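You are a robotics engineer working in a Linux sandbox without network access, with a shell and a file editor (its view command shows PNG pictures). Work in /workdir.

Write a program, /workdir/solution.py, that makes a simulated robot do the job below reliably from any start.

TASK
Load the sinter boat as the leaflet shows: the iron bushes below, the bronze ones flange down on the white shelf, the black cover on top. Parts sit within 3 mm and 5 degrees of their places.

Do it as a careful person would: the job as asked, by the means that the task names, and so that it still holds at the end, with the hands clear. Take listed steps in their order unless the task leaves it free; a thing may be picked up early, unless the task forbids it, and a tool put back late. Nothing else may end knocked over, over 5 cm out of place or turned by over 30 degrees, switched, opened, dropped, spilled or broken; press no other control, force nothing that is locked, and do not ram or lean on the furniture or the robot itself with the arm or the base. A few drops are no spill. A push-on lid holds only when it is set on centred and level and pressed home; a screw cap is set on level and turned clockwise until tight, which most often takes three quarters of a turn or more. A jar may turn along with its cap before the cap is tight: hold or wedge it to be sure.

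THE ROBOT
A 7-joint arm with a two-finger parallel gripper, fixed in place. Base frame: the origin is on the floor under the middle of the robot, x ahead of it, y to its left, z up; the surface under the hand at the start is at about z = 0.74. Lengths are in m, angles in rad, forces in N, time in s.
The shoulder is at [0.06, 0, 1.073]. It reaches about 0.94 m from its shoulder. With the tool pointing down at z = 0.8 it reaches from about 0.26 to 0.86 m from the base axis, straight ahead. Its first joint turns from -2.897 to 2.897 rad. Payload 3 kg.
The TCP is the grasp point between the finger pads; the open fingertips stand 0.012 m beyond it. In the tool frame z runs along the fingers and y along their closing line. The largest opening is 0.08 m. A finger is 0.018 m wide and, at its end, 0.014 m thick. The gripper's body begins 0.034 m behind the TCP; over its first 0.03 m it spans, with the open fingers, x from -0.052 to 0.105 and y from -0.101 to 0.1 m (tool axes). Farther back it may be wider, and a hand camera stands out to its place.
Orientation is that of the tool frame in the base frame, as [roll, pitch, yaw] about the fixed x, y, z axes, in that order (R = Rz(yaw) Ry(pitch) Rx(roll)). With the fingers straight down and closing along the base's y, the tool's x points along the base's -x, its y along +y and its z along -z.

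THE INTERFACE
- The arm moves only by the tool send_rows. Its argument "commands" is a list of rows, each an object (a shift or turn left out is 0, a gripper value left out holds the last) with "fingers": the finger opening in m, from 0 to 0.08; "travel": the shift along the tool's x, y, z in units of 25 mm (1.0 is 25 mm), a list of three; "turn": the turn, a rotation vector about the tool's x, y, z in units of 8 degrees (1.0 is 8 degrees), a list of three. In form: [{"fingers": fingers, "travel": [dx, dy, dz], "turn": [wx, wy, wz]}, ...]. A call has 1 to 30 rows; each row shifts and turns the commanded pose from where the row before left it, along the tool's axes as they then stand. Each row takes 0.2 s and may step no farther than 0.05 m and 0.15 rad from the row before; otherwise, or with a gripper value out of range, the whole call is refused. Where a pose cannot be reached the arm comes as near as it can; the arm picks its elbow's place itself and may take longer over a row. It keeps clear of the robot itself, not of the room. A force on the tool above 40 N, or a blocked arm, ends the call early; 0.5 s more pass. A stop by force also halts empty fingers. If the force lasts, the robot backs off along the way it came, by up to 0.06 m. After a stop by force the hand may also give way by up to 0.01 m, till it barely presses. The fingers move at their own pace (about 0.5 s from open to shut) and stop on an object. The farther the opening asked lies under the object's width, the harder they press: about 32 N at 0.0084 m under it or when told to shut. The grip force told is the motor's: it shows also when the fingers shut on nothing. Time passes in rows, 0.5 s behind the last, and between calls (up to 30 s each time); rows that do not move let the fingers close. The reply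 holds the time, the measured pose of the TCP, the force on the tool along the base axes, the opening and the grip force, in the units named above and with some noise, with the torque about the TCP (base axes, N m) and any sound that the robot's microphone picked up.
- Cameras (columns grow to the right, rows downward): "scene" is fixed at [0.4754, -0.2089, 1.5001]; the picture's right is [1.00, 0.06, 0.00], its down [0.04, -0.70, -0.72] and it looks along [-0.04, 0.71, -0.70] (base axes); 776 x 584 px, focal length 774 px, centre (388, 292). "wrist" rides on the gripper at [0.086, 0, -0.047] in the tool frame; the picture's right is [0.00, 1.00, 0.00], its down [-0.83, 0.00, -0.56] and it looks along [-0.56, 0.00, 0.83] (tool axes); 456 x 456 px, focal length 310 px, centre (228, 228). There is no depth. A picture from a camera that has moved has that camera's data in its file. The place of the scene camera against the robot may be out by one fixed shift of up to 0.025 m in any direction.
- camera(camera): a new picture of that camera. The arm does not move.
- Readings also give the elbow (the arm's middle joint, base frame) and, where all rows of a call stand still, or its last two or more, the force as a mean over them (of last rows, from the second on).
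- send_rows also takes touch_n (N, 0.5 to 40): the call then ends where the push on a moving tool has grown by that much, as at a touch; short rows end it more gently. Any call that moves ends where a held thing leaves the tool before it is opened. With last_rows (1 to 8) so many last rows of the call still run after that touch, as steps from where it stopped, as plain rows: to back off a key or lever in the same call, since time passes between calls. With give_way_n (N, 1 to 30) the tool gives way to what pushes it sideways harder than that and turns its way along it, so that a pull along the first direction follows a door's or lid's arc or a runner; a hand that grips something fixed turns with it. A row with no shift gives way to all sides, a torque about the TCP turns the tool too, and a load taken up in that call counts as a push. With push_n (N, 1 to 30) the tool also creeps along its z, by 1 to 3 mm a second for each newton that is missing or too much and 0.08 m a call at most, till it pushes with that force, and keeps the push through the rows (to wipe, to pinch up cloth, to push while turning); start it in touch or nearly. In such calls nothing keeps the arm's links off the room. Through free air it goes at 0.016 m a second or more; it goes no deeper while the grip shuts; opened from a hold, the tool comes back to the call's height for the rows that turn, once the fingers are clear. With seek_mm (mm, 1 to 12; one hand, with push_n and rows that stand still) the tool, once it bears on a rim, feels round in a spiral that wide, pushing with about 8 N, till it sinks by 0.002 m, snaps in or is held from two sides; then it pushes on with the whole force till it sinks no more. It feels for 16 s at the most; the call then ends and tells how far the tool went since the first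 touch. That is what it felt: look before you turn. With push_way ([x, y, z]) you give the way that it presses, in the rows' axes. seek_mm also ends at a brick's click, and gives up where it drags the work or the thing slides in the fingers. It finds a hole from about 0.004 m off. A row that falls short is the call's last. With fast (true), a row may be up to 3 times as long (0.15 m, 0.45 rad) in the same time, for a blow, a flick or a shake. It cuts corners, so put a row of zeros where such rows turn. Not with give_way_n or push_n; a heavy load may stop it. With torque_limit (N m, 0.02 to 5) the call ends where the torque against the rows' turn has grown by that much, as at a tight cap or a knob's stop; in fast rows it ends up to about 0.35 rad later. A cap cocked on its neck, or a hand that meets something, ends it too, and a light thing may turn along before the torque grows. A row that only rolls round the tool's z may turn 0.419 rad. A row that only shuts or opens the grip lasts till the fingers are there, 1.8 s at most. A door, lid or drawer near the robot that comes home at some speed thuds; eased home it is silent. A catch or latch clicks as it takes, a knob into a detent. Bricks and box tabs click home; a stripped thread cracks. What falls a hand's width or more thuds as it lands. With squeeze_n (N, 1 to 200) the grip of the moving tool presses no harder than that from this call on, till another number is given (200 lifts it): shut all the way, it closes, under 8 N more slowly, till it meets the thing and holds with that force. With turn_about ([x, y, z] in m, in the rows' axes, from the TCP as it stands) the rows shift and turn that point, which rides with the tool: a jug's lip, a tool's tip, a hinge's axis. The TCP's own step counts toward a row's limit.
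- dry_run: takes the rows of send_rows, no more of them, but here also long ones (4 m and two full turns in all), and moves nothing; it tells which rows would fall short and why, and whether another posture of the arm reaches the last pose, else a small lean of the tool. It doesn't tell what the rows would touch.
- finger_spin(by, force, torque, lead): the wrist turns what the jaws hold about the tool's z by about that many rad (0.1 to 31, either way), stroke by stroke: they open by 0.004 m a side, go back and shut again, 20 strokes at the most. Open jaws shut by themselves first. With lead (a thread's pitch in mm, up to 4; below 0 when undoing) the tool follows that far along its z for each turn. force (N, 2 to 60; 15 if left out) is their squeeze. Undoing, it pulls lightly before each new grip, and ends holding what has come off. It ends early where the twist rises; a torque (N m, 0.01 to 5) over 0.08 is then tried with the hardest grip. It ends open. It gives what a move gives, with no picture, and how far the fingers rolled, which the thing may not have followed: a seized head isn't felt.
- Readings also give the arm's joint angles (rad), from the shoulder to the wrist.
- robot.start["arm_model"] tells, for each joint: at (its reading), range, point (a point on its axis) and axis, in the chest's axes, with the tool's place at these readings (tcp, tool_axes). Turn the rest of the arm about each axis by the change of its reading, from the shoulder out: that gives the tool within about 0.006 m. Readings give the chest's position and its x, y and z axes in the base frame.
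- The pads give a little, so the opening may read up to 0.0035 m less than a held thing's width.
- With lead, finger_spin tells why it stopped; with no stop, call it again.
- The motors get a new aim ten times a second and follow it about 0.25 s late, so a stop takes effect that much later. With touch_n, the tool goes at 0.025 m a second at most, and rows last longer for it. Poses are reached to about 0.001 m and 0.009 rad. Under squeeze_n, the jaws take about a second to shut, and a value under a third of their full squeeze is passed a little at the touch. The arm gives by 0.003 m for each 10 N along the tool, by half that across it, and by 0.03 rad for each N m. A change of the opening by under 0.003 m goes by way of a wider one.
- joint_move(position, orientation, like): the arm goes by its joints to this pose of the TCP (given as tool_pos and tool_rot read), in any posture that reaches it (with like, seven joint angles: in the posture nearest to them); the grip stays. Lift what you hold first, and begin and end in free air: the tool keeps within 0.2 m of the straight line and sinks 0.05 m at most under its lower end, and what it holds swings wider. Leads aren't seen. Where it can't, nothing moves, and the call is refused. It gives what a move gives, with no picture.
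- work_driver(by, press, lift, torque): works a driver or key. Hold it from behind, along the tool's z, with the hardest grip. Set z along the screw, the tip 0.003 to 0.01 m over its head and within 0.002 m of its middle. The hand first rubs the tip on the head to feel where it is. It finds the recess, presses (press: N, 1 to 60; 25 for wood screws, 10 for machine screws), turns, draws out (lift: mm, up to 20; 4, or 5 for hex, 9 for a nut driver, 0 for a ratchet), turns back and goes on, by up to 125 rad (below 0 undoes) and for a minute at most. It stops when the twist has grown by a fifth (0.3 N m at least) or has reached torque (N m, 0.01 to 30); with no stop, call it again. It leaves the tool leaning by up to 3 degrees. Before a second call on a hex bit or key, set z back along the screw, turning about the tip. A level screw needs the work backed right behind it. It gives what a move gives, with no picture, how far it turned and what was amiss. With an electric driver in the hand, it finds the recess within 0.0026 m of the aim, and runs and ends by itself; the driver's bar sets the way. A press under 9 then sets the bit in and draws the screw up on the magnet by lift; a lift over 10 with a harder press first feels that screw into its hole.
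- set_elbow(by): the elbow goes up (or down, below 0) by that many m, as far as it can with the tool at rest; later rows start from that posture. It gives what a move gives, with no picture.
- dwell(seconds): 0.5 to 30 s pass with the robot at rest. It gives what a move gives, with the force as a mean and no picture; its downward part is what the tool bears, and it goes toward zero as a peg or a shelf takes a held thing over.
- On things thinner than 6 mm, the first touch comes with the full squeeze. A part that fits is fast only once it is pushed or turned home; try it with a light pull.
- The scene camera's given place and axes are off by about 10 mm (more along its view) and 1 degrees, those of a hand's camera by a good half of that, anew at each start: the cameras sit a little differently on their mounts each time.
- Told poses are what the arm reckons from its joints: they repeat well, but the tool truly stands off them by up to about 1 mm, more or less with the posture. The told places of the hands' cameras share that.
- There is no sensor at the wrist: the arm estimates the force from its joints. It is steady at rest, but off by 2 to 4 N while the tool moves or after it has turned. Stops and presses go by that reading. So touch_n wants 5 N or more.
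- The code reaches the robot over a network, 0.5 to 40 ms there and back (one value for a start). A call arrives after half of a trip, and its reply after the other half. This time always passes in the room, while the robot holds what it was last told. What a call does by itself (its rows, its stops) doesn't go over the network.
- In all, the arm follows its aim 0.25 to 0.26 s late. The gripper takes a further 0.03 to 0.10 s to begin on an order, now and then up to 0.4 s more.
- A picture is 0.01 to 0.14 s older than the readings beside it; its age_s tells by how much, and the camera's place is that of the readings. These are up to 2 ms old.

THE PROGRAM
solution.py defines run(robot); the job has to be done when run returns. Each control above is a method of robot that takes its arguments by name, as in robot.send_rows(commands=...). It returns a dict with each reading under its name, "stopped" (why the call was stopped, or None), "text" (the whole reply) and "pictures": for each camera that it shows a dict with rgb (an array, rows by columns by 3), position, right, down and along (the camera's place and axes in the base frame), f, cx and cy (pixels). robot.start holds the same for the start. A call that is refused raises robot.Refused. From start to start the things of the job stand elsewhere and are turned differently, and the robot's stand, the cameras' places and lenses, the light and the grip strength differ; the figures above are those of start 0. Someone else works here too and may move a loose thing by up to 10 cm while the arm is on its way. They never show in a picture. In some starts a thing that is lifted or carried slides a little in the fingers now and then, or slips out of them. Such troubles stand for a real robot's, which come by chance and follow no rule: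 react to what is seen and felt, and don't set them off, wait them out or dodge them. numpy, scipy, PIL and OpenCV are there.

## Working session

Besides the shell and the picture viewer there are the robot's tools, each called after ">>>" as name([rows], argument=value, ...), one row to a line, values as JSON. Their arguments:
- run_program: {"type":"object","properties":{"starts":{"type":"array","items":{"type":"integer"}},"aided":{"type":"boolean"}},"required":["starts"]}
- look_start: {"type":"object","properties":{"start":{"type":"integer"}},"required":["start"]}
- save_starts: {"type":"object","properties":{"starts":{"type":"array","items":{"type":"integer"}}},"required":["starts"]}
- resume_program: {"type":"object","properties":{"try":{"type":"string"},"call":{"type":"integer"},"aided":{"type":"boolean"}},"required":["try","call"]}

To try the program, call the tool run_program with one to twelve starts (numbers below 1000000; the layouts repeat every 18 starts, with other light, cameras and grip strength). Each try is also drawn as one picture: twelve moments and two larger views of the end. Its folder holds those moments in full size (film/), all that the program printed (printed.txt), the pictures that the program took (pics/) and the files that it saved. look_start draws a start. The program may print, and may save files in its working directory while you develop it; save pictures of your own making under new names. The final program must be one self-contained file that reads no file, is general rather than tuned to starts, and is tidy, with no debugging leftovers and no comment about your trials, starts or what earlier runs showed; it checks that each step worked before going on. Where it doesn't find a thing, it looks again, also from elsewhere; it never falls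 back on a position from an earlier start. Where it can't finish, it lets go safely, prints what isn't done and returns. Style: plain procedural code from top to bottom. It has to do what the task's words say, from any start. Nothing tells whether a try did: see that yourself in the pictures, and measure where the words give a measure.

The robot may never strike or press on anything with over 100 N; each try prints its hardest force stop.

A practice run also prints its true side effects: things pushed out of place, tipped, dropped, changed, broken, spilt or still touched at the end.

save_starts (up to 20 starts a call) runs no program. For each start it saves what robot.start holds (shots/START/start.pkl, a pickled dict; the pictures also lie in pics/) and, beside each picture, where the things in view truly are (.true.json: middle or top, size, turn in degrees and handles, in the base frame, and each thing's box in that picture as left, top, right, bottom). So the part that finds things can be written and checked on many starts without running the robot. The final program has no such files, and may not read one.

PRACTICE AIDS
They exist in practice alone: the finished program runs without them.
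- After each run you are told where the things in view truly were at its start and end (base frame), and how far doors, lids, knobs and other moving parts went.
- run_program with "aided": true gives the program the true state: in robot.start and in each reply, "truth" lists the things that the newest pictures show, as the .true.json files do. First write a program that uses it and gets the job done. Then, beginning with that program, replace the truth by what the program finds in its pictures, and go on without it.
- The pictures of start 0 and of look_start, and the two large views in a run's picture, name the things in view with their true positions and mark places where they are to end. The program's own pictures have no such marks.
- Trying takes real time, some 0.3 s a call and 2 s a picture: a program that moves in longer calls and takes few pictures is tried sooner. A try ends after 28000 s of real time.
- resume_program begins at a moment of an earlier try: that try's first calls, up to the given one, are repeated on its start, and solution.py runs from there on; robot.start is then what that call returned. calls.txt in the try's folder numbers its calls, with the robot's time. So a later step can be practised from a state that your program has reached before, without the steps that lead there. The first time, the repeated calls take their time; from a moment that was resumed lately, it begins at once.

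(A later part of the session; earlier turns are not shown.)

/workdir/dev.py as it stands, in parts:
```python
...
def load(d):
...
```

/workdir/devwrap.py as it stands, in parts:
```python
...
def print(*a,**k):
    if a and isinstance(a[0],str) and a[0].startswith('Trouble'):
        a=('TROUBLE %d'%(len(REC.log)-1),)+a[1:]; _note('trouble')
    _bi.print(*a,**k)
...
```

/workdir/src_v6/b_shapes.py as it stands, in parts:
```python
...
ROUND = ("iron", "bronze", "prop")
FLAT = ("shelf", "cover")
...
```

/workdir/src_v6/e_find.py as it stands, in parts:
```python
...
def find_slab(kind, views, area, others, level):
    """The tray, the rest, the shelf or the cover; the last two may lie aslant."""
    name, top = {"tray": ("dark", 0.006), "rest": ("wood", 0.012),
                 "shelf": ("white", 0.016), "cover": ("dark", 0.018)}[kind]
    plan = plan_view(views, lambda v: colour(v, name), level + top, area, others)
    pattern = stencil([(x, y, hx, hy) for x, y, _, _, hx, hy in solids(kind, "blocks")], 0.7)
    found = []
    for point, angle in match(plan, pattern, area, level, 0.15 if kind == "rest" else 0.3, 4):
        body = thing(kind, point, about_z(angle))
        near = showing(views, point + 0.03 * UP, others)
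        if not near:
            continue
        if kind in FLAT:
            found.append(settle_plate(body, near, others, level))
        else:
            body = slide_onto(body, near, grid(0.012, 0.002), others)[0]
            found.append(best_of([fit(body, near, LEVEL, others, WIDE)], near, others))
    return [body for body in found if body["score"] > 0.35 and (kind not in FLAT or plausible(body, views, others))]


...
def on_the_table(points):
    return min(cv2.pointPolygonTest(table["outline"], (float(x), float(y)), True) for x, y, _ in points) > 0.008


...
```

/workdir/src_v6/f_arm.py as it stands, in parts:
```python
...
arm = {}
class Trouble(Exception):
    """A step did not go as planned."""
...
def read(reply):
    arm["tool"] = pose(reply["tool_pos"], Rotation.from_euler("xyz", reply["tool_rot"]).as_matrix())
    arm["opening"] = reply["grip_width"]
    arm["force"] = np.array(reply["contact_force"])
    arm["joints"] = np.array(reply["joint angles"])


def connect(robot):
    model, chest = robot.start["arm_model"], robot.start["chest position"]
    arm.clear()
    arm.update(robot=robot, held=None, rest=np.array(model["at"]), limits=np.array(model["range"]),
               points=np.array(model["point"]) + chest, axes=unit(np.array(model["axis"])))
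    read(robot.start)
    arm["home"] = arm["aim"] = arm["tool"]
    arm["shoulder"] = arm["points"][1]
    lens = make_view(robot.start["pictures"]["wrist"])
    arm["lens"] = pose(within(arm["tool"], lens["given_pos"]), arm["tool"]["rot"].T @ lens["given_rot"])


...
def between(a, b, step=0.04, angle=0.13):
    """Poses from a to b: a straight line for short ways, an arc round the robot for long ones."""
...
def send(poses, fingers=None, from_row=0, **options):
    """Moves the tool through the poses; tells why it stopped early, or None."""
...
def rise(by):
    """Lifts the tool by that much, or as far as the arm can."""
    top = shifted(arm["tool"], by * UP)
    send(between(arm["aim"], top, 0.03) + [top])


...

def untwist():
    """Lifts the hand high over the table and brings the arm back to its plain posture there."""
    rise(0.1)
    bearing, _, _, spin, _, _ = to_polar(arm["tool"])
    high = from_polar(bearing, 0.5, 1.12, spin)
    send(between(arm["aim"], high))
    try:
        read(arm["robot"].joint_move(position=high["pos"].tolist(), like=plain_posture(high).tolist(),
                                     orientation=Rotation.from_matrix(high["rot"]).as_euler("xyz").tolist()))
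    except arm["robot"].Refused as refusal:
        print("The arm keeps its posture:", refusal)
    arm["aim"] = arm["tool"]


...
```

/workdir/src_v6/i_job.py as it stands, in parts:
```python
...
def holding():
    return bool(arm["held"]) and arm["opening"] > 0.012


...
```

```bash
cd /workdir && cat src/g_plan.py
```

```text
# ---------------------------------------------------------------- planning

world = {"fixed": [], "loose": [], "loaded": []}
snags = []  # poses of the tool from which taking a part went wrong
ghosts = []  # places where a part seemed to be and was not
BOX_MARKS = np.array([(x, y, z) for x in (-1, 1) for y in (-1, 1) for z in np.linspace(-1, 1, 4)])
# A gap to a flat support may be smaller than others; the leaflet is given a wide berth.
TRUST = {"table": 4, "tray": 4, "fixture": 2, "boat": 2, "rest": 3, "leaflet": 0.4}
GRIP_HEIGHTS = {"iron": (0.020, 0.024), "bronze": (0.0185, 0.021, 0.0235), "prop": (0.033, 0.039)}
TIPS = np.radians([0, -16, 16, -24, 24, -32, 32])
EASY_SPIN = np.pi / 2


def things(*but):
    return [body for group in world.values() for body in group if not any(body is b for b in but)]


@functools.lru_cache(maxsize=64)
def hand_shape(opening):
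    """Middles, half sizes and edge points of the hand's boxes, with a margin round its body."""
    boxes = hand_boxes(opening)
    middles, halves = boxes.mean(1), (boxes[:, 1] - boxes[:, 0]) / 2
    halves[6:] += 0.002
    return middles, halves, (middles[:, None] + halves[:, None] * BOX_MARKS).reshape(-1, 3)


def room(tool, opening, bodies):
    """The hand's least gap to the table and the bodies, each weighed by its trust."""
    middles, halves, corners = hand_shape(opening)
    corners = at(tool, corners)
    lowest = corners[:, 2].min()
    least = TRUST["table"] * (lowest - TABLE)
    for body in sorted(bodies, key=lambda body: norm(body["pos"] - tool["pos"])):
        if least <= 0 or norm(body["pos"] - tool["pos"]) > 0.55:
            break
        points = at(body, rims(body["kind"]))
        if points[:, 2].max() > lowest - 0.04:
            apart = outside(np.abs(within(tool, points)[:, None] - middles) - halves).min()
            least = min(least, TRUST.get(body["kind"], 1) * min(apart, gap(body, corners).min()))
    return least


def room_for(part, bodies):
    """The least gap between a thing and the table or the bodies."""
    points = at(part, rims(part["kind"]))
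    gaps = [min(gap(body, points).min(), gap(part, at(body, rims(body["kind"]))).min())
            for body in bodies if norm(body["pos"] - part["pos"]) < 0.5]
    return min(gaps + [points[:, 2].min() - TABLE])


def crowding(space):
    return 1.5 * max(0.0, 1 - space / 0.008) ** 2 + 6 * (space < 0.002)


def carried(tool, grip):
    """Where a thing is, given its pose in the tool's axes."""
    return thing(grip["kind"], at(tool, grip["pos"]), tool["rot"] @ grip["rot"])


def grip_on(tool, part):
    return thing(part["kind"], within(tool, part["pos"]), tool["rot"].T @ part["rot"])


def tool_for(grip, place):
    rot = place["rot"] @ grip["rot"].T
    return pose(place["pos"] - rot @ grip["pos"], rot)


def endwise(grip):
    """Whether the pads meet a bush or prop at its ends or rims, so that it cannot be stood up."""
    return grip["kind"] in ROUND and abs(grip["rot"][1, 2]) > 0.25


@functools.lru_cache(maxsize=None)
def pad_marks(kind, by_the_ends):
    """Points of a part that the pads may meet, each with the radius of the part round it."""
    if kind in FLAT:
        return np.array([(x, y, z, 0) for x in np.arange(-0.104, 0.105, 0.004)
                         for y in (-0.027, 0.027) for z in np.arange(0, 0.009, 0.002)])
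    if by_the_ends:
        return np.array([(r * np.cos(t), r * np.sin(t), z, 0) for _, _, z0, z1, radius in solids(kind, "rods")
                         for z in np.linspace(z0, z1, 12) for r in (0.7 * radius, radius)
                         for t in np.arange(24) * np.pi / 12])
    return np.array([(0, 0, z, radius) for _, _, z0, z1, radius in solids(kind, "rods")
                     for z in np.arange(z0, z1, 0.001)])


def bite(grip):
    """Where the pads meet a part: its width there, its offset between them, the length in touch."""
    marks = pad_marks(grip["kind"], endwise(grip))
    x, y, z = at(grip, marks[:, :3]).T
    on_pads = (np.abs(x) < 0.008) & (z > -0.009) & (z < 0.011)
    if not on_pads.any():
        return 0.0, 0.0, 0.0
    sides = np.array([y + marks[:, 3], marks[:, 3] - y])[:, on_pads]
    left, right = sides.max(1)
    touching = (sides > sides.max(1, keepdims=True) - 0.0012).sum(1).min()
    return left + right, (left - right) / 2, 0.001 * touching * (left + right > 0.015)


def flange_risk(tool, part, width):
    """The cost of the fingers passing close to a bronze bush's flange as they shut on its shank."""
    on_shank = part["kind"] == "bronze" and width < 0.022 and not endwise(grip_on(tool, part))
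    return 1500 * max(0, 0.0045 - room(tool, 0.03, [part])) if on_shank else 0.0


def edge_risk(grip):
    """The cost of a pad catching little more than the upper edge of a plate's side."""
    if grip["kind"] not in FLAT:
        return 0.0
    x, y, z = at(grip, pad_marks(grip["kind"], False)[:, :3]).T
    tops = [z[(np.abs(x) < 0.008) & (side * y > 0)].min(initial=0.012) for side in (-1, 1)]
    return 2000 * max(0, max(tops) - 0.008)


def snag_risk(tool):
    """The cost of closing the same way, or at the same height, as where taking a part went wrong."""
    return sum(4 * (abs(tool["rot"][:, 1] @ snag["rot"][:, 1]) > 0.9) + (abs((tool["pos"] - snag["pos"])[2]) < 0.0015)
               for snag in snags if norm(tool["pos"] - snag["pos"]) < 0.015)


def lever(tool, part):
    """How far a plate's middle lies to the side of the fingers, so that its weight may swing it."""
    return norm((middle(part) - tool["pos"])[:2]) if part["kind"] in FLAT else 0.0


def tipped(part, angle):
    """A standing part tipped over the edge of its foot, about its own x."""
    edge = at(part, [0, -np.sign(angle) * solids(part["kind"], "rods")[0][4], 0])
    rot = turn(angle * part["rot"][:, 0])
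    return thing(part["kind"], edge + rot @ (part["pos"] - edge), rot @ part["rot"])


def round_holds(part):
    """A bush or prop as it may be held, its y along the closing line; the fingers may tip a tall one."""
    ends = [part] + ([upended(part)] if part["kind"] == "iron" and lean(part) > 1 else [])
    tips = TIPS if part["kind"] == "prop" and lean(part) < 0.1 else TIPS[:1]
    for body in ends:
        axis = body["rot"][:, 2]
        across = np.cross(UP, axis if norm(axis[:2]) > 0.1 else body["pos"] - arm["shoulder"])
        across = unit(across - axis * (across @ axis))
        for angle in np.radians(np.arange(0, 360, 15)):
            y = turn(axis * angle) @ across
            held = thing(body["kind"], body["pos"], np.column_stack([np.cross(y, axis), y, axis]))
            if abs(y[2]) < 0.45:
                yield from ((3 * bool(tip) + 4 * abs(tip), tipped(held, tip)) for tip in tips)


def round_grasps(part):
    """Ways to take a bush or prop across its axis: cost, tool, and the part as it is then held."""
    for extra, held in round_holds(part):
        for tilt in np.radians(np.arange(-136, 137, 8)):
            rot = held["rot"] @ DOWN @ turn([0, tilt, 0])
            for k, height in enumerate(GRIP_HEIGHTS[part["kind"]] if rot[2, 2] < -0.6 else ()):
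                for short, lower in ((0, 0), (0.005, 0), (0.009, 0), (0.012, 0), (0.013, 0.005), (0.015, 0.006)):
                    cost = extra + 2 * abs(tilt) + 1 + rot[2, 2] + abs(rot[2, 1]) + 0.15 * k + 60 * short + 200 * lower
                    yield cost, pose(at(held, [0, 0, height - lower]) - short * rot[:, 2], rot), held


def end_grasps(part):
    """Ways to take a lying bush or prop by its ends."""
    axis = part["rot"][:, 2]
    centre = at(part, [0, 0, solids(part["kind"], "rods")[-1][3] / 2])
    for y in (axis, -axis) if abs(axis[2]) < 0.45 else ():
        x = unit(np.cross(y, UP))
        for tilt in np.radians(np.arange(-48, 49, 8)):
            rot = np.column_stack([x, y, np.cross(x, y)]) @ DOWN @ turn([0, tilt, 0])
            for short in (0, 0.005, 0.009, 0.012):
                yield 6 + 2 * abs(tilt) + 60 * short, pose(centre - short * rot[:, 2], rot), part


def skew_grasps(part):
    """Ways to get hold of a lying bush or prop askew, good only for moving it to a better spot."""
    angles = itertools.product(range(0, 360, 15), (0, -20, 20), range(-48, 49, 12))
    for yaw, skew, tilt in np.radians(list(angles)) if abs(part["rot"][2, 2]) < 0.45 else ():
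        tool = pose(middle(part), about_z(yaw) @ turn([skew, 0, 0]) @ DOWN @ turn([0, tilt, 0]))
        if endwise(grip_on(tool, part)):
            yield 12 + 2 * abs(tilt) + 6 * abs(skew), tool, part


def plate_grasps(part):
    """Ways to take a plate across its width."""
    for half_turn in (0, np.pi):
        held = dict(part, rot=part["rot"] @ about_z(half_turn))
        for tilt in np.radians([0, -8, 8, -16, 16, 24, 32, 40]):
            for skew in np.radians([0, -5, 5, -9, 9, -12, 12, -16, 16, -20, 20]):
                rot = held["rot"] @ turn([skew, 0, 0]) @ DOWN @ turn([0, tilt, 0])
                for x in (0, -0.012, 0.012, -0.032, 0.032, -0.078, 0.078):
                    for y in (0, -0.005, 0.005, -0.008, 0.008):
                        for z in (0.006, 0.009):
                            cost = 2 * abs(tilt) + 4 * abs(skew) + 40 * abs(x) + 30 * abs(y) + 40 * z
                            yield cost, pose(at(held, [x, y, z]), rot), held


def plan_place(grip, place, opening):
    """The cost and the tool's pose for setting the held part at its place; None if there is no way."""
    options = []
    for angle in np.radians(np.arange(0, 360, 15 if grip["kind"] in ROUND else 180)):
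        tool = tool_for(grip, dict(place, rot=about_z(angle) @ place["rot"]))
        options.append((0.5 * abs(np.sin(angle)) + 0.05 * abs(to_polar(tool)[3] - EASY_SPIN), tool))
    best = None
    for cost, tool in sorted(options, key=lambda option: option[0]):
        if best and cost >= best[0]:
            break
        space = room(tool, opening, things())
        if space > 0.003 and (not best or cost + crowding(space) < best[0]) and in_reach(tool):
            best = (cost + crowding(space), tool)
    return best


def way_out(tool, opening, held, others):
    """The shift, mostly none, after which hand and part can rise past the loaded plates; or None."""
    roofs = [body for body in others if "step" in body and body["kind"] in FLAT
             and gap(body, middle(held)) < 0.15 and body["pos"][2] > middle(held)[2]]
    lifts = np.outer(np.arange(0.008, 0.13, 0.006), UP) if roofs else []
    if any(room(shifted(tool, lift), opening, roofs) < 0.003 for lift in lifts):
        return None
    for aside in [np.zeros(3)] + [about_z(k * np.pi / 4) @ [length, 0, 0.002]
                                  for length in (0.015, 0.03, 0.05) for k in range(8)]:
        moved = shifted(held, aside)
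        if (all(room_for(shifted(moved, lift), roofs) > 0.004 for lift in lifts)
                and (not aside.any() or min(room_for(moved, others), room(shifted(tool, aside), opening, others)) > 0)):
            return aside
    return None


def squared(grip):
    """The grip once the pads have turned the part parallel to themselves."""
    x, y = grip["rot"][:, 0], np.array([0.0, 1.0, 0.0])
    return grip if endwise(grip) else dict(grip, rot=np.column_stack([x, y, np.cross(x, y)]))


def plan_grasp(part, place=None, without=()):
    """The best way to take the part, and whether it can go straight to the place; or None."""
    others, best, placings = things(part, *without), None, {}
    families = (round_grasps, end_grasps, skew_grasps) if part["kind"] in ROUND else (plate_grasps,)
    options = [option for family in families for option in family(part)]
    for cost, tool, held in sorted(options, key=lambda option: option[0]):
        if best and cost >= best["cost"]:
            break
        spare = spare_reach(tool)
        if spare < 0.001:
            continue
        cost += snag_risk(tool)
        width, offset, _ = bite(grip_on(tool, part))
        for slack in (0.015, 0.008):
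            opening = round(min(0.08, width + 2 * abs(offset) + slack), 3)
            lift = max(0, TABLE + 0.0013 - at(tool, hand_shape(opening)[2])[:, 2].min())
            trial = shifted(tool, lift * UP)
            grip = grip_on(trial, held)
            width, offset, touching = bite(grip)
            total = (cost + 40 * (0.015 - slack) + 60 * max(0, 0.012 - touching) + 30 * max(0, 0.02 - spare)
                     + 200 * max(0, 0.004 - spare) + 0.05 * abs(to_polar(trial)[3] - EASY_SPIN) + edge_risk(grip))
            if touching < 0.003 + 0.1 * lever(trial, part) or lift > 0.014 or best and total >= best["cost"]:
                continue
            space = room(trial, opening, others)
            if space < (0.002 if part["kind"] in ROUND else 0.001) or room(trial, opening, [part]) < 0.002:
                continue
            grip["pos"][1] -= offset
            square = abs(trial["rot"][:, 1] @ part["rot"][:, 2]) < 0.05
            firm = square and touching > 0.0035 and lever(trial, part) < 0.04
            key = tuple(np.round(np.r_[grip["pos"] * 500, grip["rot"][2] * 30, firm]))
            if key not in placings:
                placings[key] = firm and place and plan_place(grip, place, round(width + 0.008, 3))
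            tilt = 0 if endwise(grip) else np.arctan2(grip["rot"][0, 2], -grip["rot"][2, 2])
            detour = 3 + 5 * max(0, tilt - 0.85, -0.6 - tilt)
            total += crowding(space) + flange_risk(trial, part, width)
            total += placings[key][0] if placings[key] else detour
            if (not best or total < best["cost"]) and in_reach(trial):
                aside = way_out(trial, opening, held, others)
                if aside is not None:
                    best = {"cost": total, "tool": trial, "opening": opening, "width": width,
                            "grip": squared(grip), "direct": bool(placings[key]), "aside": aside}
    return best


def slide_starts(plate, side, way):
    """Poses from which shut fingers can push a plate's side or drag it by its top, each with its options."""
    for spin, tilt in itertools.product(np.pi / 2 * np.arange(4), (0, 0.3, -0.3)):
        rot = about_z(heading(way) + spin) @ DOWN @ turn([0, tilt, 0])
        tips = hand_shape(0.0)[2][:2 * len(BOX_MARKS)] @ rot.T
        over = (0.002 - tips[:, 2].min()) * UP
        yield pose(side - ((tips @ way).max() + 0.004) * way + over, rot), {"touch_n": 12}
        if not tilt and middle(plate)[2] < TABLE + PLATE:
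            yield pose(at(plate, [PITCH / 2, 0, PLATE]) + over, rot), {"push_n": 8}


def plan_slide(plate):
    """The start, the shift and the options of a slide after which the plate can be taken; or None."""
    others = things(plate)
    sides = at(plate, [(-0.105, 0, 0), (0.105, 0, 0), (0, -0.027, 0), (0, 0.027, 0)])
    for length, side in itertools.product((0.03, 0.045, 0.06, 0.09, 0.13, 0.18), sides):
        way = unit((plate["pos"] - side) * [1, 1, 0])
        shifts = np.outer(np.linspace(0, length, 12), way)
        gaps = [room_for(shifted(plate, shift + 0.002 * UP), others) for shift in shifts]
        if min(gaps) < min(0, gaps[0]) - 0.002 or not on_the_table(sides + shifts[-1]):
            continue
        starts = [(first, options) for first, options in slide_starts(plate, side, way)
                  if room(first, 0.0, [plate]) > 0.001 and in_reach(first) and in_reach(shifted(first, shifts[-1]))
                  and all(room(shifted(first, shift), 0.0, others) > 0.002 for shift in shifts)]
        grasp = starts and plan_grasp(shifted(plate, shifts[-1]), None, [plate])
        if grasp and grasp["cost"] < 10:
            return starts[0][0], shifts[-1], starts[0][1]
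    return None


def free_table(points):
    """How far round each point the table was seen to be bare."""
    return sample(table["free"], (points - table["corner"])[:, :2] / CELL)


def plan_set_down(grip, opening):
    """The tool's pose for standing the held part on a free spot of the table, as upright as can be."""
    rows, columns = np.nonzero(table["free"][::6, ::6] > 0.045)
    spots = table["corner"] + 6 * CELL * np.column_stack([columns, rows, 0 * rows])
    radius = norm((spots - arm["shoulder"])[:, :2])
    spots = spots[(radius > 0.42) & (radius < 0.72)]
    space = np.min([gap(body, spots + 0.01 * UP) for body in things()]
                   + [norm(spots - ghost) for ghost in ghosts] + [free_table(spots)], 0)
    spots = spots[np.argsort(0.1 * norm(spots - arm["tool"]["pos"]) - np.minimum(space, 0.11))][:150:3]
    wanted = np.pi / 2 if endwise(grip) else 0.0
    tilts = sorted(np.radians(np.arange(-48, 53, 2)), key=lambda tilt: 0.1 * abs(tilt)
                   + abs(lean({"rot": DOWN @ turn([0, tilt, 0]) @ grip["rot"]}) - wanted))
    for tilt in tilts:
        for spot in spots:
            for spin in (0, EASY_SPIN, np.pi, -EASY_SPIN):
                rot = about_z(heading(spot - arm["shoulder"]) + spin) @ DOWN @ turn([0, tilt, 0])
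                tool = pose(spot - rot @ grip["pos"], rot)
                foot = at(carried(tool, grip), rims(grip["kind"]))
                hand = at(tool, hand_shape(opening)[2])
                tool = shifted(tool, (TABLE - min(foot[:, 2].min(), hand[:, 2].min() - 0.001)) * UP)
                if (to_polar(tool)[1] > 0.4 and free_table(foot).min() > 0.025
                        and room(tool, opening, things()) > 0.0035
                        and room_for(shifted(carried(tool, grip), 0.02 * UP), things()) > 0.015 and in_reach(tool)):
                    return tool
    raise Trouble("no free spot on the table")


def viewpoint(point, distance, spin, unlike=()):
    """A free pose, near the given spin, from which the camera sees the point otherwise than those views."""
    bearing, options = heading(point - arm["shoulder"]), []
    plates = [body for body in things() if body["kind"] in FLAT and 0.004 < gap(body, point) < 0.1]
    for turned in spin + np.pi / 8 * np.arange(-12, 13):
        for tilt in (0.2, 0.0, 0.45, -0.25):
            rot = about_z(bearing + turned) @ DOWN @ turn([0, tilt, 0])
            ray = rot @ arm["lens"]["rot"] @ unit(np.array([0, -0.2, 1]))
            alike = sum(ray @ unit(point - camera(view)["pos"]) > 0.93 for view in unlike)
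            hidden = any(hidden_by(plate, point[None], point - distance * ray, -0.003)[0] for plate in plates)
            for farther in (1, 1.25, 1.6):
                cost = 0.3 * abs(turned - spin) + 0.8 * abs(tilt - 0.2) + farther + 2 * alike + 3 * hidden
                options.append((cost, pose(point - farther * distance * ray - rot @ arm["lens"]["pos"], rot)))
    for _, tool in sorted(options, key=lambda option: option[0]):
        if spare_reach(tool) > 0.01 and room(tool, 0.08, things()) > 0.015 and in_reach(tool):
            return tool
    raise Trouble("no place to look from")


def way_to(goal, opening):
    """The poses up, and those across and down to the goal, no higher than needed to pass clear; or None."""
    start, step = arm["aim"], 0.025 if arm["held"] else 0.04

    def clear(tool):
        part = arm["held"] and carried(tool, arm["held"])
        return (room(tool, opening, things()) > 0.012
                and (not part or room_for(part, things()) > 0.012 + lever(tool, part)))

    lifts = (0, 0.02, 0.04, 0.06, 0.09, 0.13, 0.18, 0.25)
    for steepest, lift, radius in itertools.product((1.0, 0.06, 0.0), lifts, (1.0, 0.6, 0.45)):
        height = max(start["pos"][2], goal["pos"][2]) + lift
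        ends = [shifted(tool, min(steepest, height - tool["pos"][2]) * UP) for tool in (start, goal)]
        inner = [from_polar(p[0], min(p[1], radius), height, *p[3:]) for p in map(to_polar, ends)]
        across = [ends[0]]
        for stop in inner + ends[1:]:
            across += between(across[-1], stop, step)
        if all(map(clear, across)) and all(map(in_reach, ends + across[1:-1:2])):
            return between(start, ends[0], 0.025), across + between(ends[1], goal, 0.025)
    return None


def go(goal, fingers=None):
    """Takes the tool to the goal; an arm that is twisted or at a dead end goes by way of its plain posture."""
    opening = round(max(arm["opening"], fingers or 0), 3)
    way = abs(arm["joints"][2]) < (1.9 if arm["held"] else 1.3) and way_to(goal, opening)
    if not way:
        untwist()
        way = way_to(goal, opening)
    if not way:
        raise Trouble("no clear way for the hand")
    move(way[0] + way[1], fingers, len(way[0]))
```

```bash
cd /workdir && cat src/i_job.py; cat devwrap.py
```

```text
# ---------------------------------------------------------------- the job

# kind, place along the boat, height of its foot over the boat's, and length of the peg that it goes over
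STEPS = ([("iron", x, BASE_TOP, 0.016) for x in (0, -PITCH, PITCH)]
         + [("prop", x, BASE_TOP, 0.010) for x in (-END, END)]
         + [("shelf", 0, BASE_TOP + SHOULDER, 0.016)]
         + [("bronze", x, SHELF_TOP, 0.012) for x in (0, -PITCH, PITCH)]
         + [("prop", x, SHELF_TOP, 0.008) for x in (-END, END)]
         + [("cover", 0, SHELF_TOP + SHOULDER, 0.016)])
HOVER = 0.055
PATIENCE = 24  # attempts in a row that may pass without the load growing


def place_of(step):
    boat = world["fixed"][0]
    return thing(step[0], at(boat, [step[1], 0, step[2]]), boat["rot"])


def steps_left():
    return [step for step in STEPS if not any(body["step"] == step for body in world["loaded"])]


def sits_at(body, place):
    off = body["pos"] - place["pos"]
    return (body["kind"] == place["kind"] and norm(off[:2]) < 0.0035 and abs(off[2]) < 0.0025
            and lean(body) < 0.08 and (body["kind"] in ROUND or abs(body["rot"][2, 0]) < 0.025))


def bearers(place):
    """The things whose pegs or spigots the part at this place goes over."""
    if place["pos"][2] < TABLE + 0.03:
        return world["fixed"][:1]
    if place["kind"] == "bronze":
        return [body for body in world["loaded"] if body["kind"] == "shelf"]
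    return [body for body in world["loaded"] if body["kind"] == "prop"
            and 0.03 < (place["pos"] - body["pos"])[2] < 0.06
            and (place["kind"] in FLAT or norm((place["pos"] - body["pos"])[:2]) < 0.02)]


def centred(point, place):
    """A peg's middle, drawn toward the place by a part of the play, so that the stack stays plumb."""
    point = np.r_[point[:2], place["pos"][2]]
    off = place["pos"] - point
    return point + 0.5 * off / max(1, norm(off) / 0.0014)


def sight_peg(step):
    """Where the foot of the held bush or prop belongs, from its peg as it is now seen."""
    place, hover = place_of(step), arm["aim"]
    bearer = bearers(place)[0]
    seen = refit(bearer, check_grip(), things(bearer))
    if seen["score"] < 0.4:
        straight(shifted(hover, -0.025 * unit(hover["rot"][:, 0] * [1, 1, 0])))
        seen = highest([seen, refit(bearer, check_grip(), things(bearer))])
        straight(hover)
    if seen["score"] < 0.3:
        raise Trouble("the peg is not to be seen")
    way = seen["rot"][:, 0] * np.sign(seen["rot"][:, 0] @ place["rot"][:, 0])
    return centred(seen["pos"] + (0 if bearer["kind"] == "prop" else step[1]) * way, place)


def sight_spigots(step):
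    """The place of a plate, from its two spigots, each seen from above."""
    place = place_of(step)
    rot = place["rot"] @ about_z(np.pi) @ DOWN
    ends = []
    for prop in sorted(bearers(place), key=lambda prop: prop["pos"] @ rot[:, 0]):
        go(pose(prop["pos"] + (SHOULDER + 0.07) * UP - 0.05 * rot[:, 0], rot), 0.08)
        seen = refit(prop, snap(), things(prop))
        if seen["score"] < 0.3:
            raise Trouble("a spigot is not to be seen")
        ends.append(seen["pos"])
    return thing(step[0], centred(np.mean(ends, 0), place), about_z(heading(ends[1] - ends[0])))


def loose_parts(*kinds):
    return [body for body in world["loose"] if body["kind"] in kinds]


def choose(kind, place):
    """The part of that kind that is easiest to take, and a way to take it."""
    for shift in (0.15, -0.15, 0.0):
        if not loose_parts(kind):
            search_everywhere(shift)
    if not loose_parts(kind):
        raise Hopeless("no %s was found" % kind)
    options = [(part, plan_grasp(part, place)) for part in loose_parts(kind)]
    return min(options, key=lambda option: (option[1]["cost"] if option[1] else 99) - option[0]["score"])


def strays():
    """The loose parts that lie on the boat or are hemmed in, the highest first."""
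    boat = world["fixed"][0]
    found = [part for part in loose_parts(*MIDDLE) if part.get("hemmed")
             or (np.abs(within(boat, at(part, rims(part["kind"])))[:, :2]) < [0.105, 0.04]).all(1).any()]
    return sorted(found, key=lambda part: -middle(part)[2])


def count_the_seated():
    """Counts as loaded the loose parts that sit at a place still to be filled."""
    for step in steps_left():
        place = place_of(step)
        for part in [part for part in loose_parts(step[0]) if sits_at(part, place)][:1]:
            forget(part)
            world["loaded"].append(dict(part, pos=np.r_[part["pos"][:2], place["pos"][2]], step=step))


def remeasure(part, views):
    """Brings the part's pose up to date; tells how far it lies from what was thought."""
    found = measure(part, views)
    if not found:
        forget(part)
        ghosts.append(middle(part))
        raise Trouble("the %s is not where it was" % part["kind"])
    others = things(part)
    level = floor_under(middle(found), others)
    if lean(found) < 0.02 and abs(found["pos"][2] - level) < 0.003:
        found = thing(found["kind"], np.r_[found["pos"][:2], level], about_z(heading(found["rot"][:, 0])))
        found = refit(found, views[-1], others)
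    off = norm(middle(found) - middle(part))
    part.update(found)
    return off


def approach(part, plan, place):
    """Measures the part closely and brings the hand over it; tells how to take it, or None."""
    arm["site"] = part["pos"]
    spin = to_polar(plan["tool"])[3] if plan else np.pi
    views = [look_at(middle(part), 0.2 if part["kind"] in ROUND else 0.25, spin, fingers=0.08)]
    seen = refit(part, views[0], things(part), 0.006)
    if plan and seen["score"] > 0.5 and lean(part) < 0.03:
        part.update(seen)
    else:
        views.append(look_at(middle(part), 0.2, spin, views))
        remeasure(part, views)
    sure = False
    for _ in range(4):
        plan = plan_grasp(part, place)
        if not plan:
            return None
        go(shifted(plan["tool"], HOVER * UP), plan["opening"])
        if sure:
            return plan
        views.append(snap())
        sure = remeasure(part, views) < 0.004
    raise Trouble("the pictures of the %s do not agree" % part["kind"])


def holding():
    return bool(arm["held"]) and arm["opening"] > 0.012


def take(part, plan):
    """Lowers the open hand over the part, shuts it, and draws the part out from under any plate."""
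    if feel(plan["tool"]) > 0.003:
        snags.append(plan["tool"])
        raise Trouble("the hand touched something on its way down")
    grip = grip_on(arm["tool"], carried(plan["tool"], plan["grip"]))
    set_fingers(0.0)
    if not (0.015 if endwise(grip) else plan["width"] - 0.005) < arm["opening"] < plan["width"] + 0.003:
        snags.append(plan["tool"])
        ghosts.append(middle(part))
        raise Trouble("the fingers did not shut on the %s" % part["kind"])
    forget(part)
    grip["pos"][1] = plan["grip"]["pos"][1]
    arm["held"] = dict(plan["grip"], pos=grip["pos"])
    if plan["aside"].any():
        straight(shifted(arm["aim"], plan["aside"]), 0.01)


def check_grip():
    """Looks at the held part and takes account of where it sits in the fingers; gives the view."""
    view = snap()
    tool, views = view["tool"], [dict(view, margin=0.0005)]
    part = carried(tool, arm["held"])
    slid = slide_onto(part, views, np.outer(np.arange(-0.012, 0, 0.0004), UP))[0]
    from_the_side = norm(unit(camera(view)["pos"] - middle(part))[:2]) > 0.45
    if from_the_side and agreement(slid, views) > agreement(part, views) + 0.1:
        part = slid
    if part["kind"] in FLAT:
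        play = (0.002, 0.0003, 0.002, 0.001, 0.1, 0.05)
        part = best_of([fit(part, views, play, (), reaches, tool["rot"]) for reaches in (WIDE, (16, 12) + WIDE)], views)
        part = shifted(part, -bite(grip_on(tool, part))[1] * tool["rot"][:, 1])
    arm["held"] = grip_on(tool, part)
    return dict(view, held=part)


def opened(by):
    return round(min(0.08, arm["opening"] + by), 3)


def let_go(by=0.01):
    """Opens the fingers by that much and lifts the hand clear."""
    arm["held"] = None
    set_fingers(opened(by))
    rise(HOVER)


def set_down():
    """Stands the held part on a free spot of the table, from where it can be taken anew."""
    tool = plan_set_down(arm["held"], opened(0.025))
    go(shifted(tool, 0.03 * UP))
    arm["site"] = tool["pos"]
    feel(shifted(tool, -0.012 * UP), 6)
    if not holding():
        raise Trouble("the part has slipped out")
    part = carried(arm["tool"], arm["held"])
    if lean(part) < 0.5:
        part = thing(part["kind"], np.r_[part["pos"][:2], TABLE], about_z(heading(part["rot"][:, 0])))
    world["loose"].append(dict(part, score=1.0))
    let_go(0.025)


def lower_over_peg(place, peg):
    """Lowers the held part to its seat; where it stops short, looks at the grip again and tries round about."""
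    misses = [about_z(angle) @ [0.0024, 0, 0] for angle in np.radians([120, 240, 0, 180, 300, 60])]
    for miss in [np.zeros(3)] * 2 + misses:
        tool = tool_for(arm["held"], place)
        trial = shifted(tool, miss)
        straight(shifted(trial, (peg + 0.009) * UP))
        straight(shifted(trial, (peg + 0.005) * UP))
        feel(shifted(trial, -0.006 * UP))
        if 0.002 < (arm["tool"]["pos"] - tool["pos"])[2] < peg - 0.002:
            feel(shifted(trial, -0.002 * UP), 14)
        if not holding():
            raise Trouble("the part has slipped out")
        if (arm["tool"]["pos"] - tool["pos"])[2] < min(0.006, peg - 0.0035):
            return
        straight(shifted(trial, (peg + 0.025) * UP))
        check_grip()
    raise Trouble("the %s does not go over its peg" % place["kind"])


def check_seat(step, place):
    """Sees that the part just let go sits at its place, and counts it as loaded."""
    views = [snap()]
    seen = refit(place, views[0], things())
    proof = seen
    if step[0] in FLAT:
        views.append(look_at(middle(place), 0.25, unlike=views, fingers=0.08))
        level, free = (best_of([fit(seen, views, play, things(), WIDE)], views, things()) for play in (SLIDING, FREE))
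        proof = level if level["score"] > free["score"] - 0.04 else free
    if proof["score"] < 0.4 or not sits_at(proof, place):
        raise Trouble("the %s does not sit at its place" % step[0])
    world["loaded"].append(dict(seen, step=step))


def seat(step, place):
    """Carries the held part to its place, sets it over its peg and lets go."""
    kind, _, _, peg = step
    plan = plan_place(arm["held"], place, opened(0.01))
    if not plan:
        return set_down()
    arm["site"] = place["pos"]
    place = carried(plan[1], arm["held"])
    go(shifted(plan[1], (peg + 0.025) * UP))
    if kind in ROUND:
        place["pos"] = sight_peg(step)
    else:
        check_grip()
    lower_over_peg(place, peg)
    let_go()
    check_seat(step, place)


def put_aside(part):
    """Moves a part to a free spot of the table; tells whether there was a way to take it."""
    plan = approach(part, plan_grasp(part), None)
    if plan:
        take(part, plan)
        set_down()
    return bool(plan)


def slide_free(plate):
    """Slides a plate to where the fingers can get round it; tells whether there was a way."""
    plan = plan_slide(plate)
    if plan:
        first, shift, options = plan
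        go(shifted(first, HOVER * UP), 0.0)
        if feel(first) > 0.003:
            raise Trouble("the hand touched something on its way down")
        send([first] * 3 + between(first, shifted(first, shift), 0.004), **options)
        plate["pos"] = plate["pos"] + (arm["tool"]["pos"] - first["pos"]) * [1, 1, 0]
        rise(HOVER)
        search(plate["pos"])
    return bool(plan)


def make_room(part):
    """Clears the way to a part that cannot be taken: slides it, moves a neighbour or the top of the stack."""
    if part["kind"] in FLAT and slide_free(part):
        return
    neighbours = [other for other in loose_parts(*MIDDLE) if other is not part and gap(other, middle(part)) < 0.13]
    neighbours.sort(key=lambda other: (not plan_grasp(part, None, [other]), gap(other, middle(part))))
    stack = sorted(world["loaded"], key=lambda body: STEPS.index(body["step"]))
    part["hemmed"] = bool(plan_grasp(part, None, neighbours + stack))
    if not part["hemmed"] or not any(map(put_aside, neighbours + stack[-1:])):
        raise Trouble("there is no way to take the %s" % part["kind"])


def bushes_sit(place):
    """Whether the bushes that the plate at this place will cover are seen on their pegs."""
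    view = look_at(place["pos"] - 0.02 * UP, 0.22, EASY_SPIN, fingers=0.08)
    seen = [(refit(part, view, things(part)), place_of(part["step"]))
            for part in world["loaded"] if part["kind"] in ("iron", "bronze") and not covered(part)]
    return all(part["score"] > 0.4 and sits_at(part, peg) for part, peg in seen)


def load(step):
    """One attempt at a step; whatever lies astray is cleared away first."""
    place, astray = place_of(step), strays()
    arm["site"] = place["pos"]
    if step[0] in FLAT and not astray:
        if not bushes_sit(place):
            search(place["pos"])
            count_the_seated()
            if steps_left()[0] != step or strays():
                return
        place = sight_spigots(step)
    if astray:
        part = astray[0]
        place = place if len(astray) == 1 and part["kind"] == step[0] and step[0] in ROUND else None
        plan = plan_grasp(part, place)
    else:
        part, plan = choose(step[0], place)
    plan = approach(part, plan, place)
    if not plan:
        return make_room(part)
    take(part, plan)
    if plan["direct"]:
        seat(step, place)
    else:
        set_down()


def recover():
    """Puts down what is still held, lifts the hand clear and finds out where the parts now are."""
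    site = arm["tool"]["pos"] if arm["held"] and not holding() else arm["site"]
    if holding():
        rise(0.025)
        set_down()
    else:
        let_go()
    search(site)
    if any(map(missing, MIDDLE)):
        search(world["fixed"][0]["pos"])
    if any(map(missing, MIDDLE)):
        search_everywhere(0.0)
    count_the_seated()


def load_the_boat():
    """Does the steps in their order; after a trouble, looks at what has happened and goes on from there."""
    troubled, fewest, attempts = False, len(STEPS), 0
    while steps_left() and attempts < PATIENCE:
        attempts += 1
        try:
            if troubled:
                recover()
                troubled = False
            else:
                load(steps_left()[0])
        except Trouble as trouble:
            print("Trouble:", trouble)
            troubled = True
        if len(steps_left()) < fewest:
            fewest, attempts = len(steps_left()), 0


def withdraw():
    """Sets down whatever is still held, right where it is, and lifts the open hand clear."""
    try:
        if holding():
            feel(shifted(arm["tool"], (TABLE - arm["tool"]["pos"][2]) * UP))
            let_go()
        go(arm["home"], 0.08)
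    except Trouble as trouble:
        print("The hand stays where it is:", trouble)


def run(robot):
    connect(robot)
    try:
        find_the_work()
        load_the_boat()
    except Hopeless as reason:
        print("Giving up:", reason)
    withdraw()
    if steps_left():
        print("Not done:", ", ".join(step[0] for step in steps_left()))
    else:
        print("Done: all twelve parts were seen at their places.")


# ---- development wrapper
import pickle as _pk, traceback as _tb, time as _tm
NOTES=[]
class _Rec:
    def __init__(s,r):
        s.r=r; s.start=r.start; s.Refused=r.Refused; s.log=[('start',{},r.start)]; s.clock=0
    def __getattr__(s,n):
        f=getattr(s.r,n)
        def g(**k):
            r=f(**k); s.log.append((n,k,r)); s.clock=r.get('clock',s.clock)
            if n!='camera' and (VERBOSE>1 and len(k)>1 or VERBOSE>2 or VERBOSE and r.get('stopped') and 'touch_n' not in k or VERBOSE and 'seek_mm' in k): print('   #%d'%(len(s.log)-1),n,len(k.get('commands',[])),{a:b for a,b in k.items() if a!='commands'},r.get('clock'),r.get('tool_pos'),r.get('contact_force'),r.get('grip_width'),r.get('stopped'))
            return r
        return g
VERBOSE=globals().get('VERBOSE',1)
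def _spy(name,after):
    f=globals()[name]
    def g(*a,**k):
        r=f(*a,**k); after(r,*a); return r
    globals()[name]=g
def _note(tag):
    import copy
    NOTES.append((len(REC.log)-1,tag,copy.deepcopy((world,mount,table if tag=='found' else None,arm['held']))))
def _took(r,part,plan):
    p=to_polar(plan['tool']); g=plan['grip']
    print('#%d t%d %s (%.3f %.3f %.3f) lean %d s%.2f | cost %.1f spin %.1f tilt %d open %d/%.1f%s'%(len(REC.log)-1,REC.clock,part['kind'],*part['pos'],np.degrees(lean(part)),part['score'],plan['cost'],p[3],np.degrees(np.arctan2(g['rot'][0,2],-g['rot'][2,2])),plan['opening']*1000,arm['opening']*1000,'' if plan['direct'] else ' DETOUR')); _note('took')
def _found(r):
    print('#%d t%d found'%(len(REC.log)-1,REC.clock),' '.join('%s%.2f'%(b['kind'][:2],b.get('score',0)) for b in world['fixed'][2:]+world['loose']),'mount',(1000*mount['shift']).round(1)); _note('found')
_spy('take',_took); _spy('find_the_work',_found)
import builtins as _bi
def print(*a,**k):
    if a and isinstance(a[0],str) and a[0].startswith('Trouble'):
        a=('TROUBLE %d'%(len(REC.log)-1),)+a[1:]; _note('trouble')
    _bi.print(*a,**k)
_cg=check_grip
def check_grip():
    h=arm['held']; v=_cg(); d=1000*(middle(arm['held'])-middle(h))
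    if norm(d)>0.3: print('   grip',d,'%.1f'%np.degrees(norm(turn_between(h['rot'],arm['held']['rot']))))
    return v
_lo=lower_over_peg
def lower_over_peg(place,peg):
    n=len(REC.log)
    try: _lo(place,peg)
    finally: print('   seat',1000*(arm['tool']['pos']-tool_for(arm['held'],place)['pos']),'calls',len(REC.log)-n)
_sa=sits_at
_bs=bushes_sit; _quiet=[0]
def bushes_sit(place):
    _quiet[0]=1
    try: r=_bs(place)
    finally: _quiet[0]=0
    if not r: print('   DOUBT #%d'%(len(REC.log)-1))
    return r
def sits_at(body,place):
    r=_sa(body,place)
    if (not _quiet[0] or not r or body['score']<0.5) and norm(body['pos']-place['pos'])<0.012: print('   seen',1000*(body['pos']-place['pos']),'%.1f'%np.degrees(lean(body)),'%.2f'%body['score'])
    return r
_cf=confirmed
def confirmed(part):
    r=_cf(part); print('   closer #%d'%(len(REC.log)-1),part['kind'],middle(part).round(3).tolist(),'%.2f>%.2f'%(part['score'],r['score'] if r else 0)); return r
_spy('untwist',lambda r:print('   untwisted #%d'%(len(REC.log)-1),arm['joints']))
_spy('search',lambda r,*a:(_note('searched'),print('   missing',[k for k in COUNT if missing(k)])))

_run=run
def run(robot):
    global REC
    np.set_printoptions(precision=3,suppress=True,linewidth=170)
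    REC=_Rec(robot); t=_tm.time()
    try: _run(REC)
    finally:
        print('clock %.0f real %.0f cpu %.0f calls %d'%(REC.clock,_tm.time()-t,_tm.process_time(),len(REC.log)))
        L=[]
        for n,k,r in REC.log:
            r=dict(r); r['pictures']={c:dict(p,rgb=cv2.imencode('.png',p['rgb'])[1]) for c,p in r.get('pictures',{}).items()}
            L.append((n,k,r))
        _pk.dump((L,NOTES),open('log.pkl','wb'))
_run2=run
def run(robot):
    # long output goes to a file, the tool shows only the last line
    import contextlib,io
    buf=io.StringIO()
    try:
        with contextlib.redirect_stdout(buf): _run2(robot)
    finally:
        open('out.txt','w').write(buf.getvalue())
        print('\n'.join(l[:150] for l in buf.getvalue().splitlines() if l.startswith(('TROUBLE','clock','Not done','Done','Giving','The hand')))[-700:])
```

```bash
cd /workdir && python3 - <<'E'
import re
def sub(f,a,b):
    s=open(f).read(); assert s.count(a)==1,(f,a,s.count(a)); open(f,'w').write(s.replace(a,b))
sub('src/e_find.py','''        if not near:
            continue
        if kind in FLAT:''','''        if not near or not on_the_table([point]):
            continue
        if kind in FLAT:''')
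sub('src/i_job.py','''def holding():
    return bool(arm["held"]) and arm["opening"] > 0.012


''','')
sub('src/i_job.py','''    if not holding():
        raise Trouble("the part has slipped out")
    part = carried''','''    check_hold()
    part = carried''')
sub('src/i_job.py','''        if not holding():
            raise Trouble("the part has slipped out")
        if (arm''','''        check_hold()
        if (arm''')
sub('src/f_arm.py','''def untwist():
    """Lifts the hand high over the table and brings the arm back to its plain posture there."""
    rise(0.1)
''','''def holding():
    return bool(arm["held"]) and arm["opening"] > 0.012


def check_hold():
    if arm["held"] and not holding():
        raise Trouble("the part has slipped out")


def untwist():
    """Lifts the hand high over the table and brings the arm back to its plain posture there."""
    rise(0.1)
    check_hold()
''')
sub('src/f_arm.py','''    send(between(arm["aim"], high))
    try:''','''    send(between(arm["aim"], high))
    check_hold()
    try:''')
sub('src/f_arm.py','''    arm["aim"] = arm["tool"]


def snap''','''    arm["aim"] = arm["tool"]
    check_hold()


def snap''')
E
diff -r src_v6 src; awk 'length>120' src/*.py; ./build.sh dev; sed -n 1,60p dev.py; cat t24.py; cat par.sh
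```

```text
diff -r src_v6/e_find.py src/e_find.py
167c167
<         if not near:
---
>         if not near or not on_the_table([point]):
diff -r src_v6/f_arm.py src/f_arm.py
166a167,175
> def holding():
>     return bool(arm["held"]) and arm["opening"] > 0.012
> 
> 
> def check_hold():
>     if arm["held"] and not holding():
>         raise Trouble("the part has slipped out")
> 
> 
169a179
>     check_hold()
172a183
>     check_hold()
178a190
>     check_hold()
diff -r src_v6/i_job.py src/i_job.py
150,153d149
< def holding():
<     return bool(arm["held"]) and arm["opening"] > 0.012
< 
< 
206,207c202
<     if not holding():
<         raise Trouble("the part has slipped out")
---
>     check_hold()
226,227c221
<         if not holding():
<             raise Trouble("the part has slipped out")
---
>         check_hold()
import pickle,glob,json,sys,time
for f in sorted(glob.glob('/workdir/src/[a-z]_*.py')): exec(compile(open(f).read(),f,'exec'))
np.set_printoptions(precision=4,suppress=True,linewidth=170)
def toolof(r): return {'pos':np.array(r['tool_pos']),'rot':Rotation.from_euler('xyz',r['tool_rot']).as_matrix()}
def draw(view,bodies,scale=3,crop=None,others=()):
    im=cv2.resize(view['rgb'].astype(np.uint8),None,fx=scale,fy=scale,interpolation=cv2.INTER_CUBIC)
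    for b in bodies:
        p,px,n,_=outline(view,b,others)
        for q in px: cv2.circle(im,tuple(int(v*16) for v in (q+0.5)*scale-0.5),14,(255,0,255),-1,cv2.LINE_AA,4)
    if crop is not None:
        c=(project(view,crop[0])*scale).astype(int);s=crop[1]
        im=cv2.copyMakeBorder(im,s,s,s,s,cv2.BORDER_CONSTANT); c=np.clip(c,0,np.array(im.shape[1::-1])-2*s); im=im[c[1]:c[1]+2*s,c[0]:c[0]+2*s]
    return im
def sheet(ims,cols,name='v/a.png'):
    h=max(i.shape[0] for i in ims);w=max(i.shape[1] for i in ims)
    M=np.zeros((h*((len(ims)+cols-1)//cols),w*cols,3),np.uint8)
    for k,i in enumerate(ims): M[k//cols*h:k//cols*h+i.shape[0],k%cols*w:k%cols*w+i.shape[1]]=i
    cv2.imwrite(name,M[...,::-1])
def cost(b,views,others=()):
    c=0;n=0
    for v in views:
        p,px,nn,_=outline(v,b,others)
        if len(p)<8: continue
        o,s=edge_offsets(v,px,nn,2); w=s; c+=(w*np.exp(-0.5*(o/0.5)**2)).sum(); n+=len(p)
    return c/max(n,1)
def scan(name,vals,fn,consts):
    src=open('/workdir/src/b_shapes.py').read()
    out=[]
    for v in vals:
        s=src
        for a,b in consts.items(): s=s.replace(a,b)
        assert name[0] in s,name
        exec(s.replace(name[0],name[1]%v),globals()); out.append(fn())
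    exec(src,globals()); print(name[0],'|',' '.join('%.4f:%.3f'%(v,o) for v,o in zip(vals,out)))
NAMES={'long iron bush':'iron','flanged bronze bush':'bronze','ceramic prop':'prop','ceramic shelf':'shelf','graphite cover':'cover','sinter boat base':'boat','leaflet':'leaflet','bush carrier tray':'tray','plate rest':'rest'}
def load(d):
    L,notes=pickle.load(open(d+'/log.pkl','rb'))
    for n,k,r in L:
        for p in r['pictures'].values(): p['rgb']=cv2.imdecode(p['rgb'],1)
    class R: start=L[0][2]
    connect(R); V=[]; truth=[]
    for i,(n,k,r) in enumerate(L):
        if 'tool_pos' in r: read(r)
        T=r.get('truth',[]); T=T['things'] if isinstance(T,dict) else T
        for t in T:
            if not any(t['name']==u['name'] and norm(np.array(t['centre'])-u['centre'])<0.004 for u in truth): truth.append(t)
        if n=='camera' and 'wrist' in r['pictures']:
            class Q:
                def camera(s,camera): return r
            arm['robot']=Q(); v=snap(); v['call']=i; V.append(v)
    return L,V,truth,notes
def rawlog(d):
    L,notes=pickle.load(open(d+'/log.pkl','rb'))
    for n,k,r in L:
        for p in r['pictures'].values(): p['rgb']=cv2.imdecode(p['rgb'],1)
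    return L,notes
def truth_of(r):
    T=r.get('truth',[]); return T['things'] if isinstance(T,dict) else T
def view_at(L,i):
    """view of camera call i"""
# final offsets (mm) of the parts from their places on the boat, from aided logs
exec(open('dev.py').read())
import collections
S=collections.defaultdict(list)
for d in sys.argv[1:]:
    L,N=pickle.load(open(d+'/log.pkl','rb'))
    boat=None; fin={}
    for n,k,r in L:
        for t in truth_of(r):
            if t['name']=='sinter boat base': boat=t
    B=thing('boat',[*boat['centre'][:2],0.744],about_z(np.radians(boat['yaw'])))
    for n,k,r in L:
        if n!='camera': continue
        for t in truth_of(r):
            kind=NAMES.get(t['name']); c=within(B,t['centre'])
            for st in STEPS:
                h={'iron':.014,'prop':.03,'shelf':.01,'bronze':.011,'cover':.004}[st[0]]
                if st[0]==kind and norm(c-[st[1],0,st[2]+h])<0.006: fin[st]=(B['rot']@(c-[st[1],0,st[2]+h]))*1000
    for st,o in fin.items(): S[(st[0],round(st[2],3))].append(o)
for k,v in S.items():
    v=np.array(v); print(k,len(v),'mean',v.mean(0).round(2),'sd',v.std(0).round(2),'worst',np.sort(norm(v[:,:2]))[-4:].round(1))
#!/bin/bash
s=$1; shift; printf '%s\n' "$@" | OMP_NUM_THREADS=1 OPENBLAS_NUM_THREADS=1 xargs -P2 -I{} sh -c "python3 $s {} 2>&1 | cat > /tmp/par_\$\$.txt; cat /tmp/par_\$\$.txt"
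```

```bash
cd /workdir && cat > t61.py <<'E'
exec(open('dev.py').read())
for d in sys.argv[1:]:
    try: L,N=pickle.load(open(d+'/log.pkl','rb'))
    except Exception as e: print(d,e); continue
    for i,tag,(w,m,t,h) in N:
        if tag=='found':
            o=t['outline']
            print(d[5:],' '.join('%s %.3f'%(b['kind'],cv2.pointPolygonTest(o,(float(b['pos'][0]),float(b['pos'][1])),True)) for b in w['loose'] if b['kind'] not in ROUND), 'round min %.3f'%min(cv2.pointPolygonTest(o,(float(b['pos'][0]),float(b['pos'][1])),True) for b in w['loose'] if b['kind'] in ROUND))
E
python3 t61.py runs/044_* runs/043_* runs/038_*; ls runs | tail -15; df -h /workdir | tail -1
```

```text
044_start3060 shelf 0.389 cover 0.303 tray 0.400 rest 0.305 round min 0.133
044_start3061 shelf 0.199 cover 0.313 tray 0.334 rest 0.304 round min 0.197
044_start3062 shelf 0.202 cover 0.322 tray 0.362 rest 0.326 round min 0.189
044_start3063 shelf 0.301 cover 0.331 tray 0.314 rest 0.316 round min 0.160
044_start3064 shelf 0.236 cover 0.329 tray 0.306 rest 0.328 round min 0.182
044_start3065 shelf 0.342 cover 0.319 tray 0.288 rest 0.330 round min 0.232
044_start3066 shelf 0.316 cover 0.277 tray 0.300 rest 0.297 round min 0.204
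044_start3068 shelf 0.293 cover 0.290 tray 0.328 rest 0.291 round min 0.154
044_start3069 shelf 0.176 cover 0.322 tray 0.332 rest 0.319 round min 0.231
044_start3070 shelf 0.303 cover 0.330 tray 0.343 rest 0.321 round min 0.171
044_start3071 shelf 0.197 cover 0.317 tray 0.335 rest 0.299 round min 0.230
044_start3072 shelf 0.324 cover 0.323 tray 0.335 rest 0.324 round min 0.200
043_start3049 shelf 0.291 cover 0.315 tray 0.333 rest 0.326 round min 0.139
043_start3050 shelf 0.292 cover 0.290 tray 0.336 rest 0.291 round min 0.155
043_start3051 shelf 0.172 cover 0.318 tray 0.335 rest 0.315 round min 0.229
043_start3052 shelf 0.294 cover 0.316 tray 0.339 rest 0.309 round min 0.170
043_start3053 shelf 0.192 cover 0.312 tray 0.338 rest 0.294 round min 0.231
043_start3054 shelf 0.334 cover 0.336 tray 0.338 rest 0.335 round min 0.200
043_start3055 shelf 0.194 cover 0.360 tray 0.320 rest 0.360 round min 0.225
043_start3056 shelf 0.254 cover 0.285 tray 0.329 rest 0.270 round min 0.189
043_start3057 shelf 0.279 cover 0.322 tray 0.342 rest 0.319 round min 0.163
043_start3058 shelf 0.326 cover 0.336 tray 0.337 rest 0.331 round min 0.170
043_start3059 shelf 0.229 cover 0.286 tray 0.291 rest 0.271 round min 0.172
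043_start3067 shelf 0.289 cover 0.314 tray 0.336 rest 0.324 round min 0.137
038_start3013 shelf 0.296 cover 0.323 tray 0.330 rest 0.333 round min 0.146
038_start3021 shelf 0.279 cover 0.315 tray 0.338 rest 0.312 round min 0.163
038_start3024 shelf 0.387 cover 0.306 tray 0.401 rest 0.307 round min 0.135
038_start3034 shelf 0.293 cover 0.315 tray 0.333 rest 0.307 round min 0.171
038_start3040 shelf 0.329 cover 0.278 tray 0.331 rest 0.324 round min 0.170
038_start3041 shelf 0.233 cover 0.291 tray 0.307 rest 0.275 round min 0.188
038_start3042 shelf 0.387 cover 0.303 tray 0.399 rest 0.305 round min 0.132
038_start3043 shelf 0.183 cover 0.295 tray 0.339 rest 0.288 round min 0.191
038_start3044 shelf 0.201 cover 0.323 tray 0.355 rest 0.331 round min 0.186
038_start3045 shelf 0.312 cover 0.344 tray 0.307 rest 0.328 round min 0.171
038_start3046 shelf 0.238 cover 0.346 tray 0.315 rest 0.343 round min 0.190
038_start3047 shelf 0.317 cover 0.301 tray 0.294 rest 0.309 round min 0.197
044_start3068
044_start3069
044_start3070
044_start3071
044_start3072
045_start3073
045_start3074
045_start3075
045_start3076
045_start3077
045_start3078
045_start3079
045_start3080
045_start3081
045_start3082
/dev/vda        252G   10G   72G  13% /
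```

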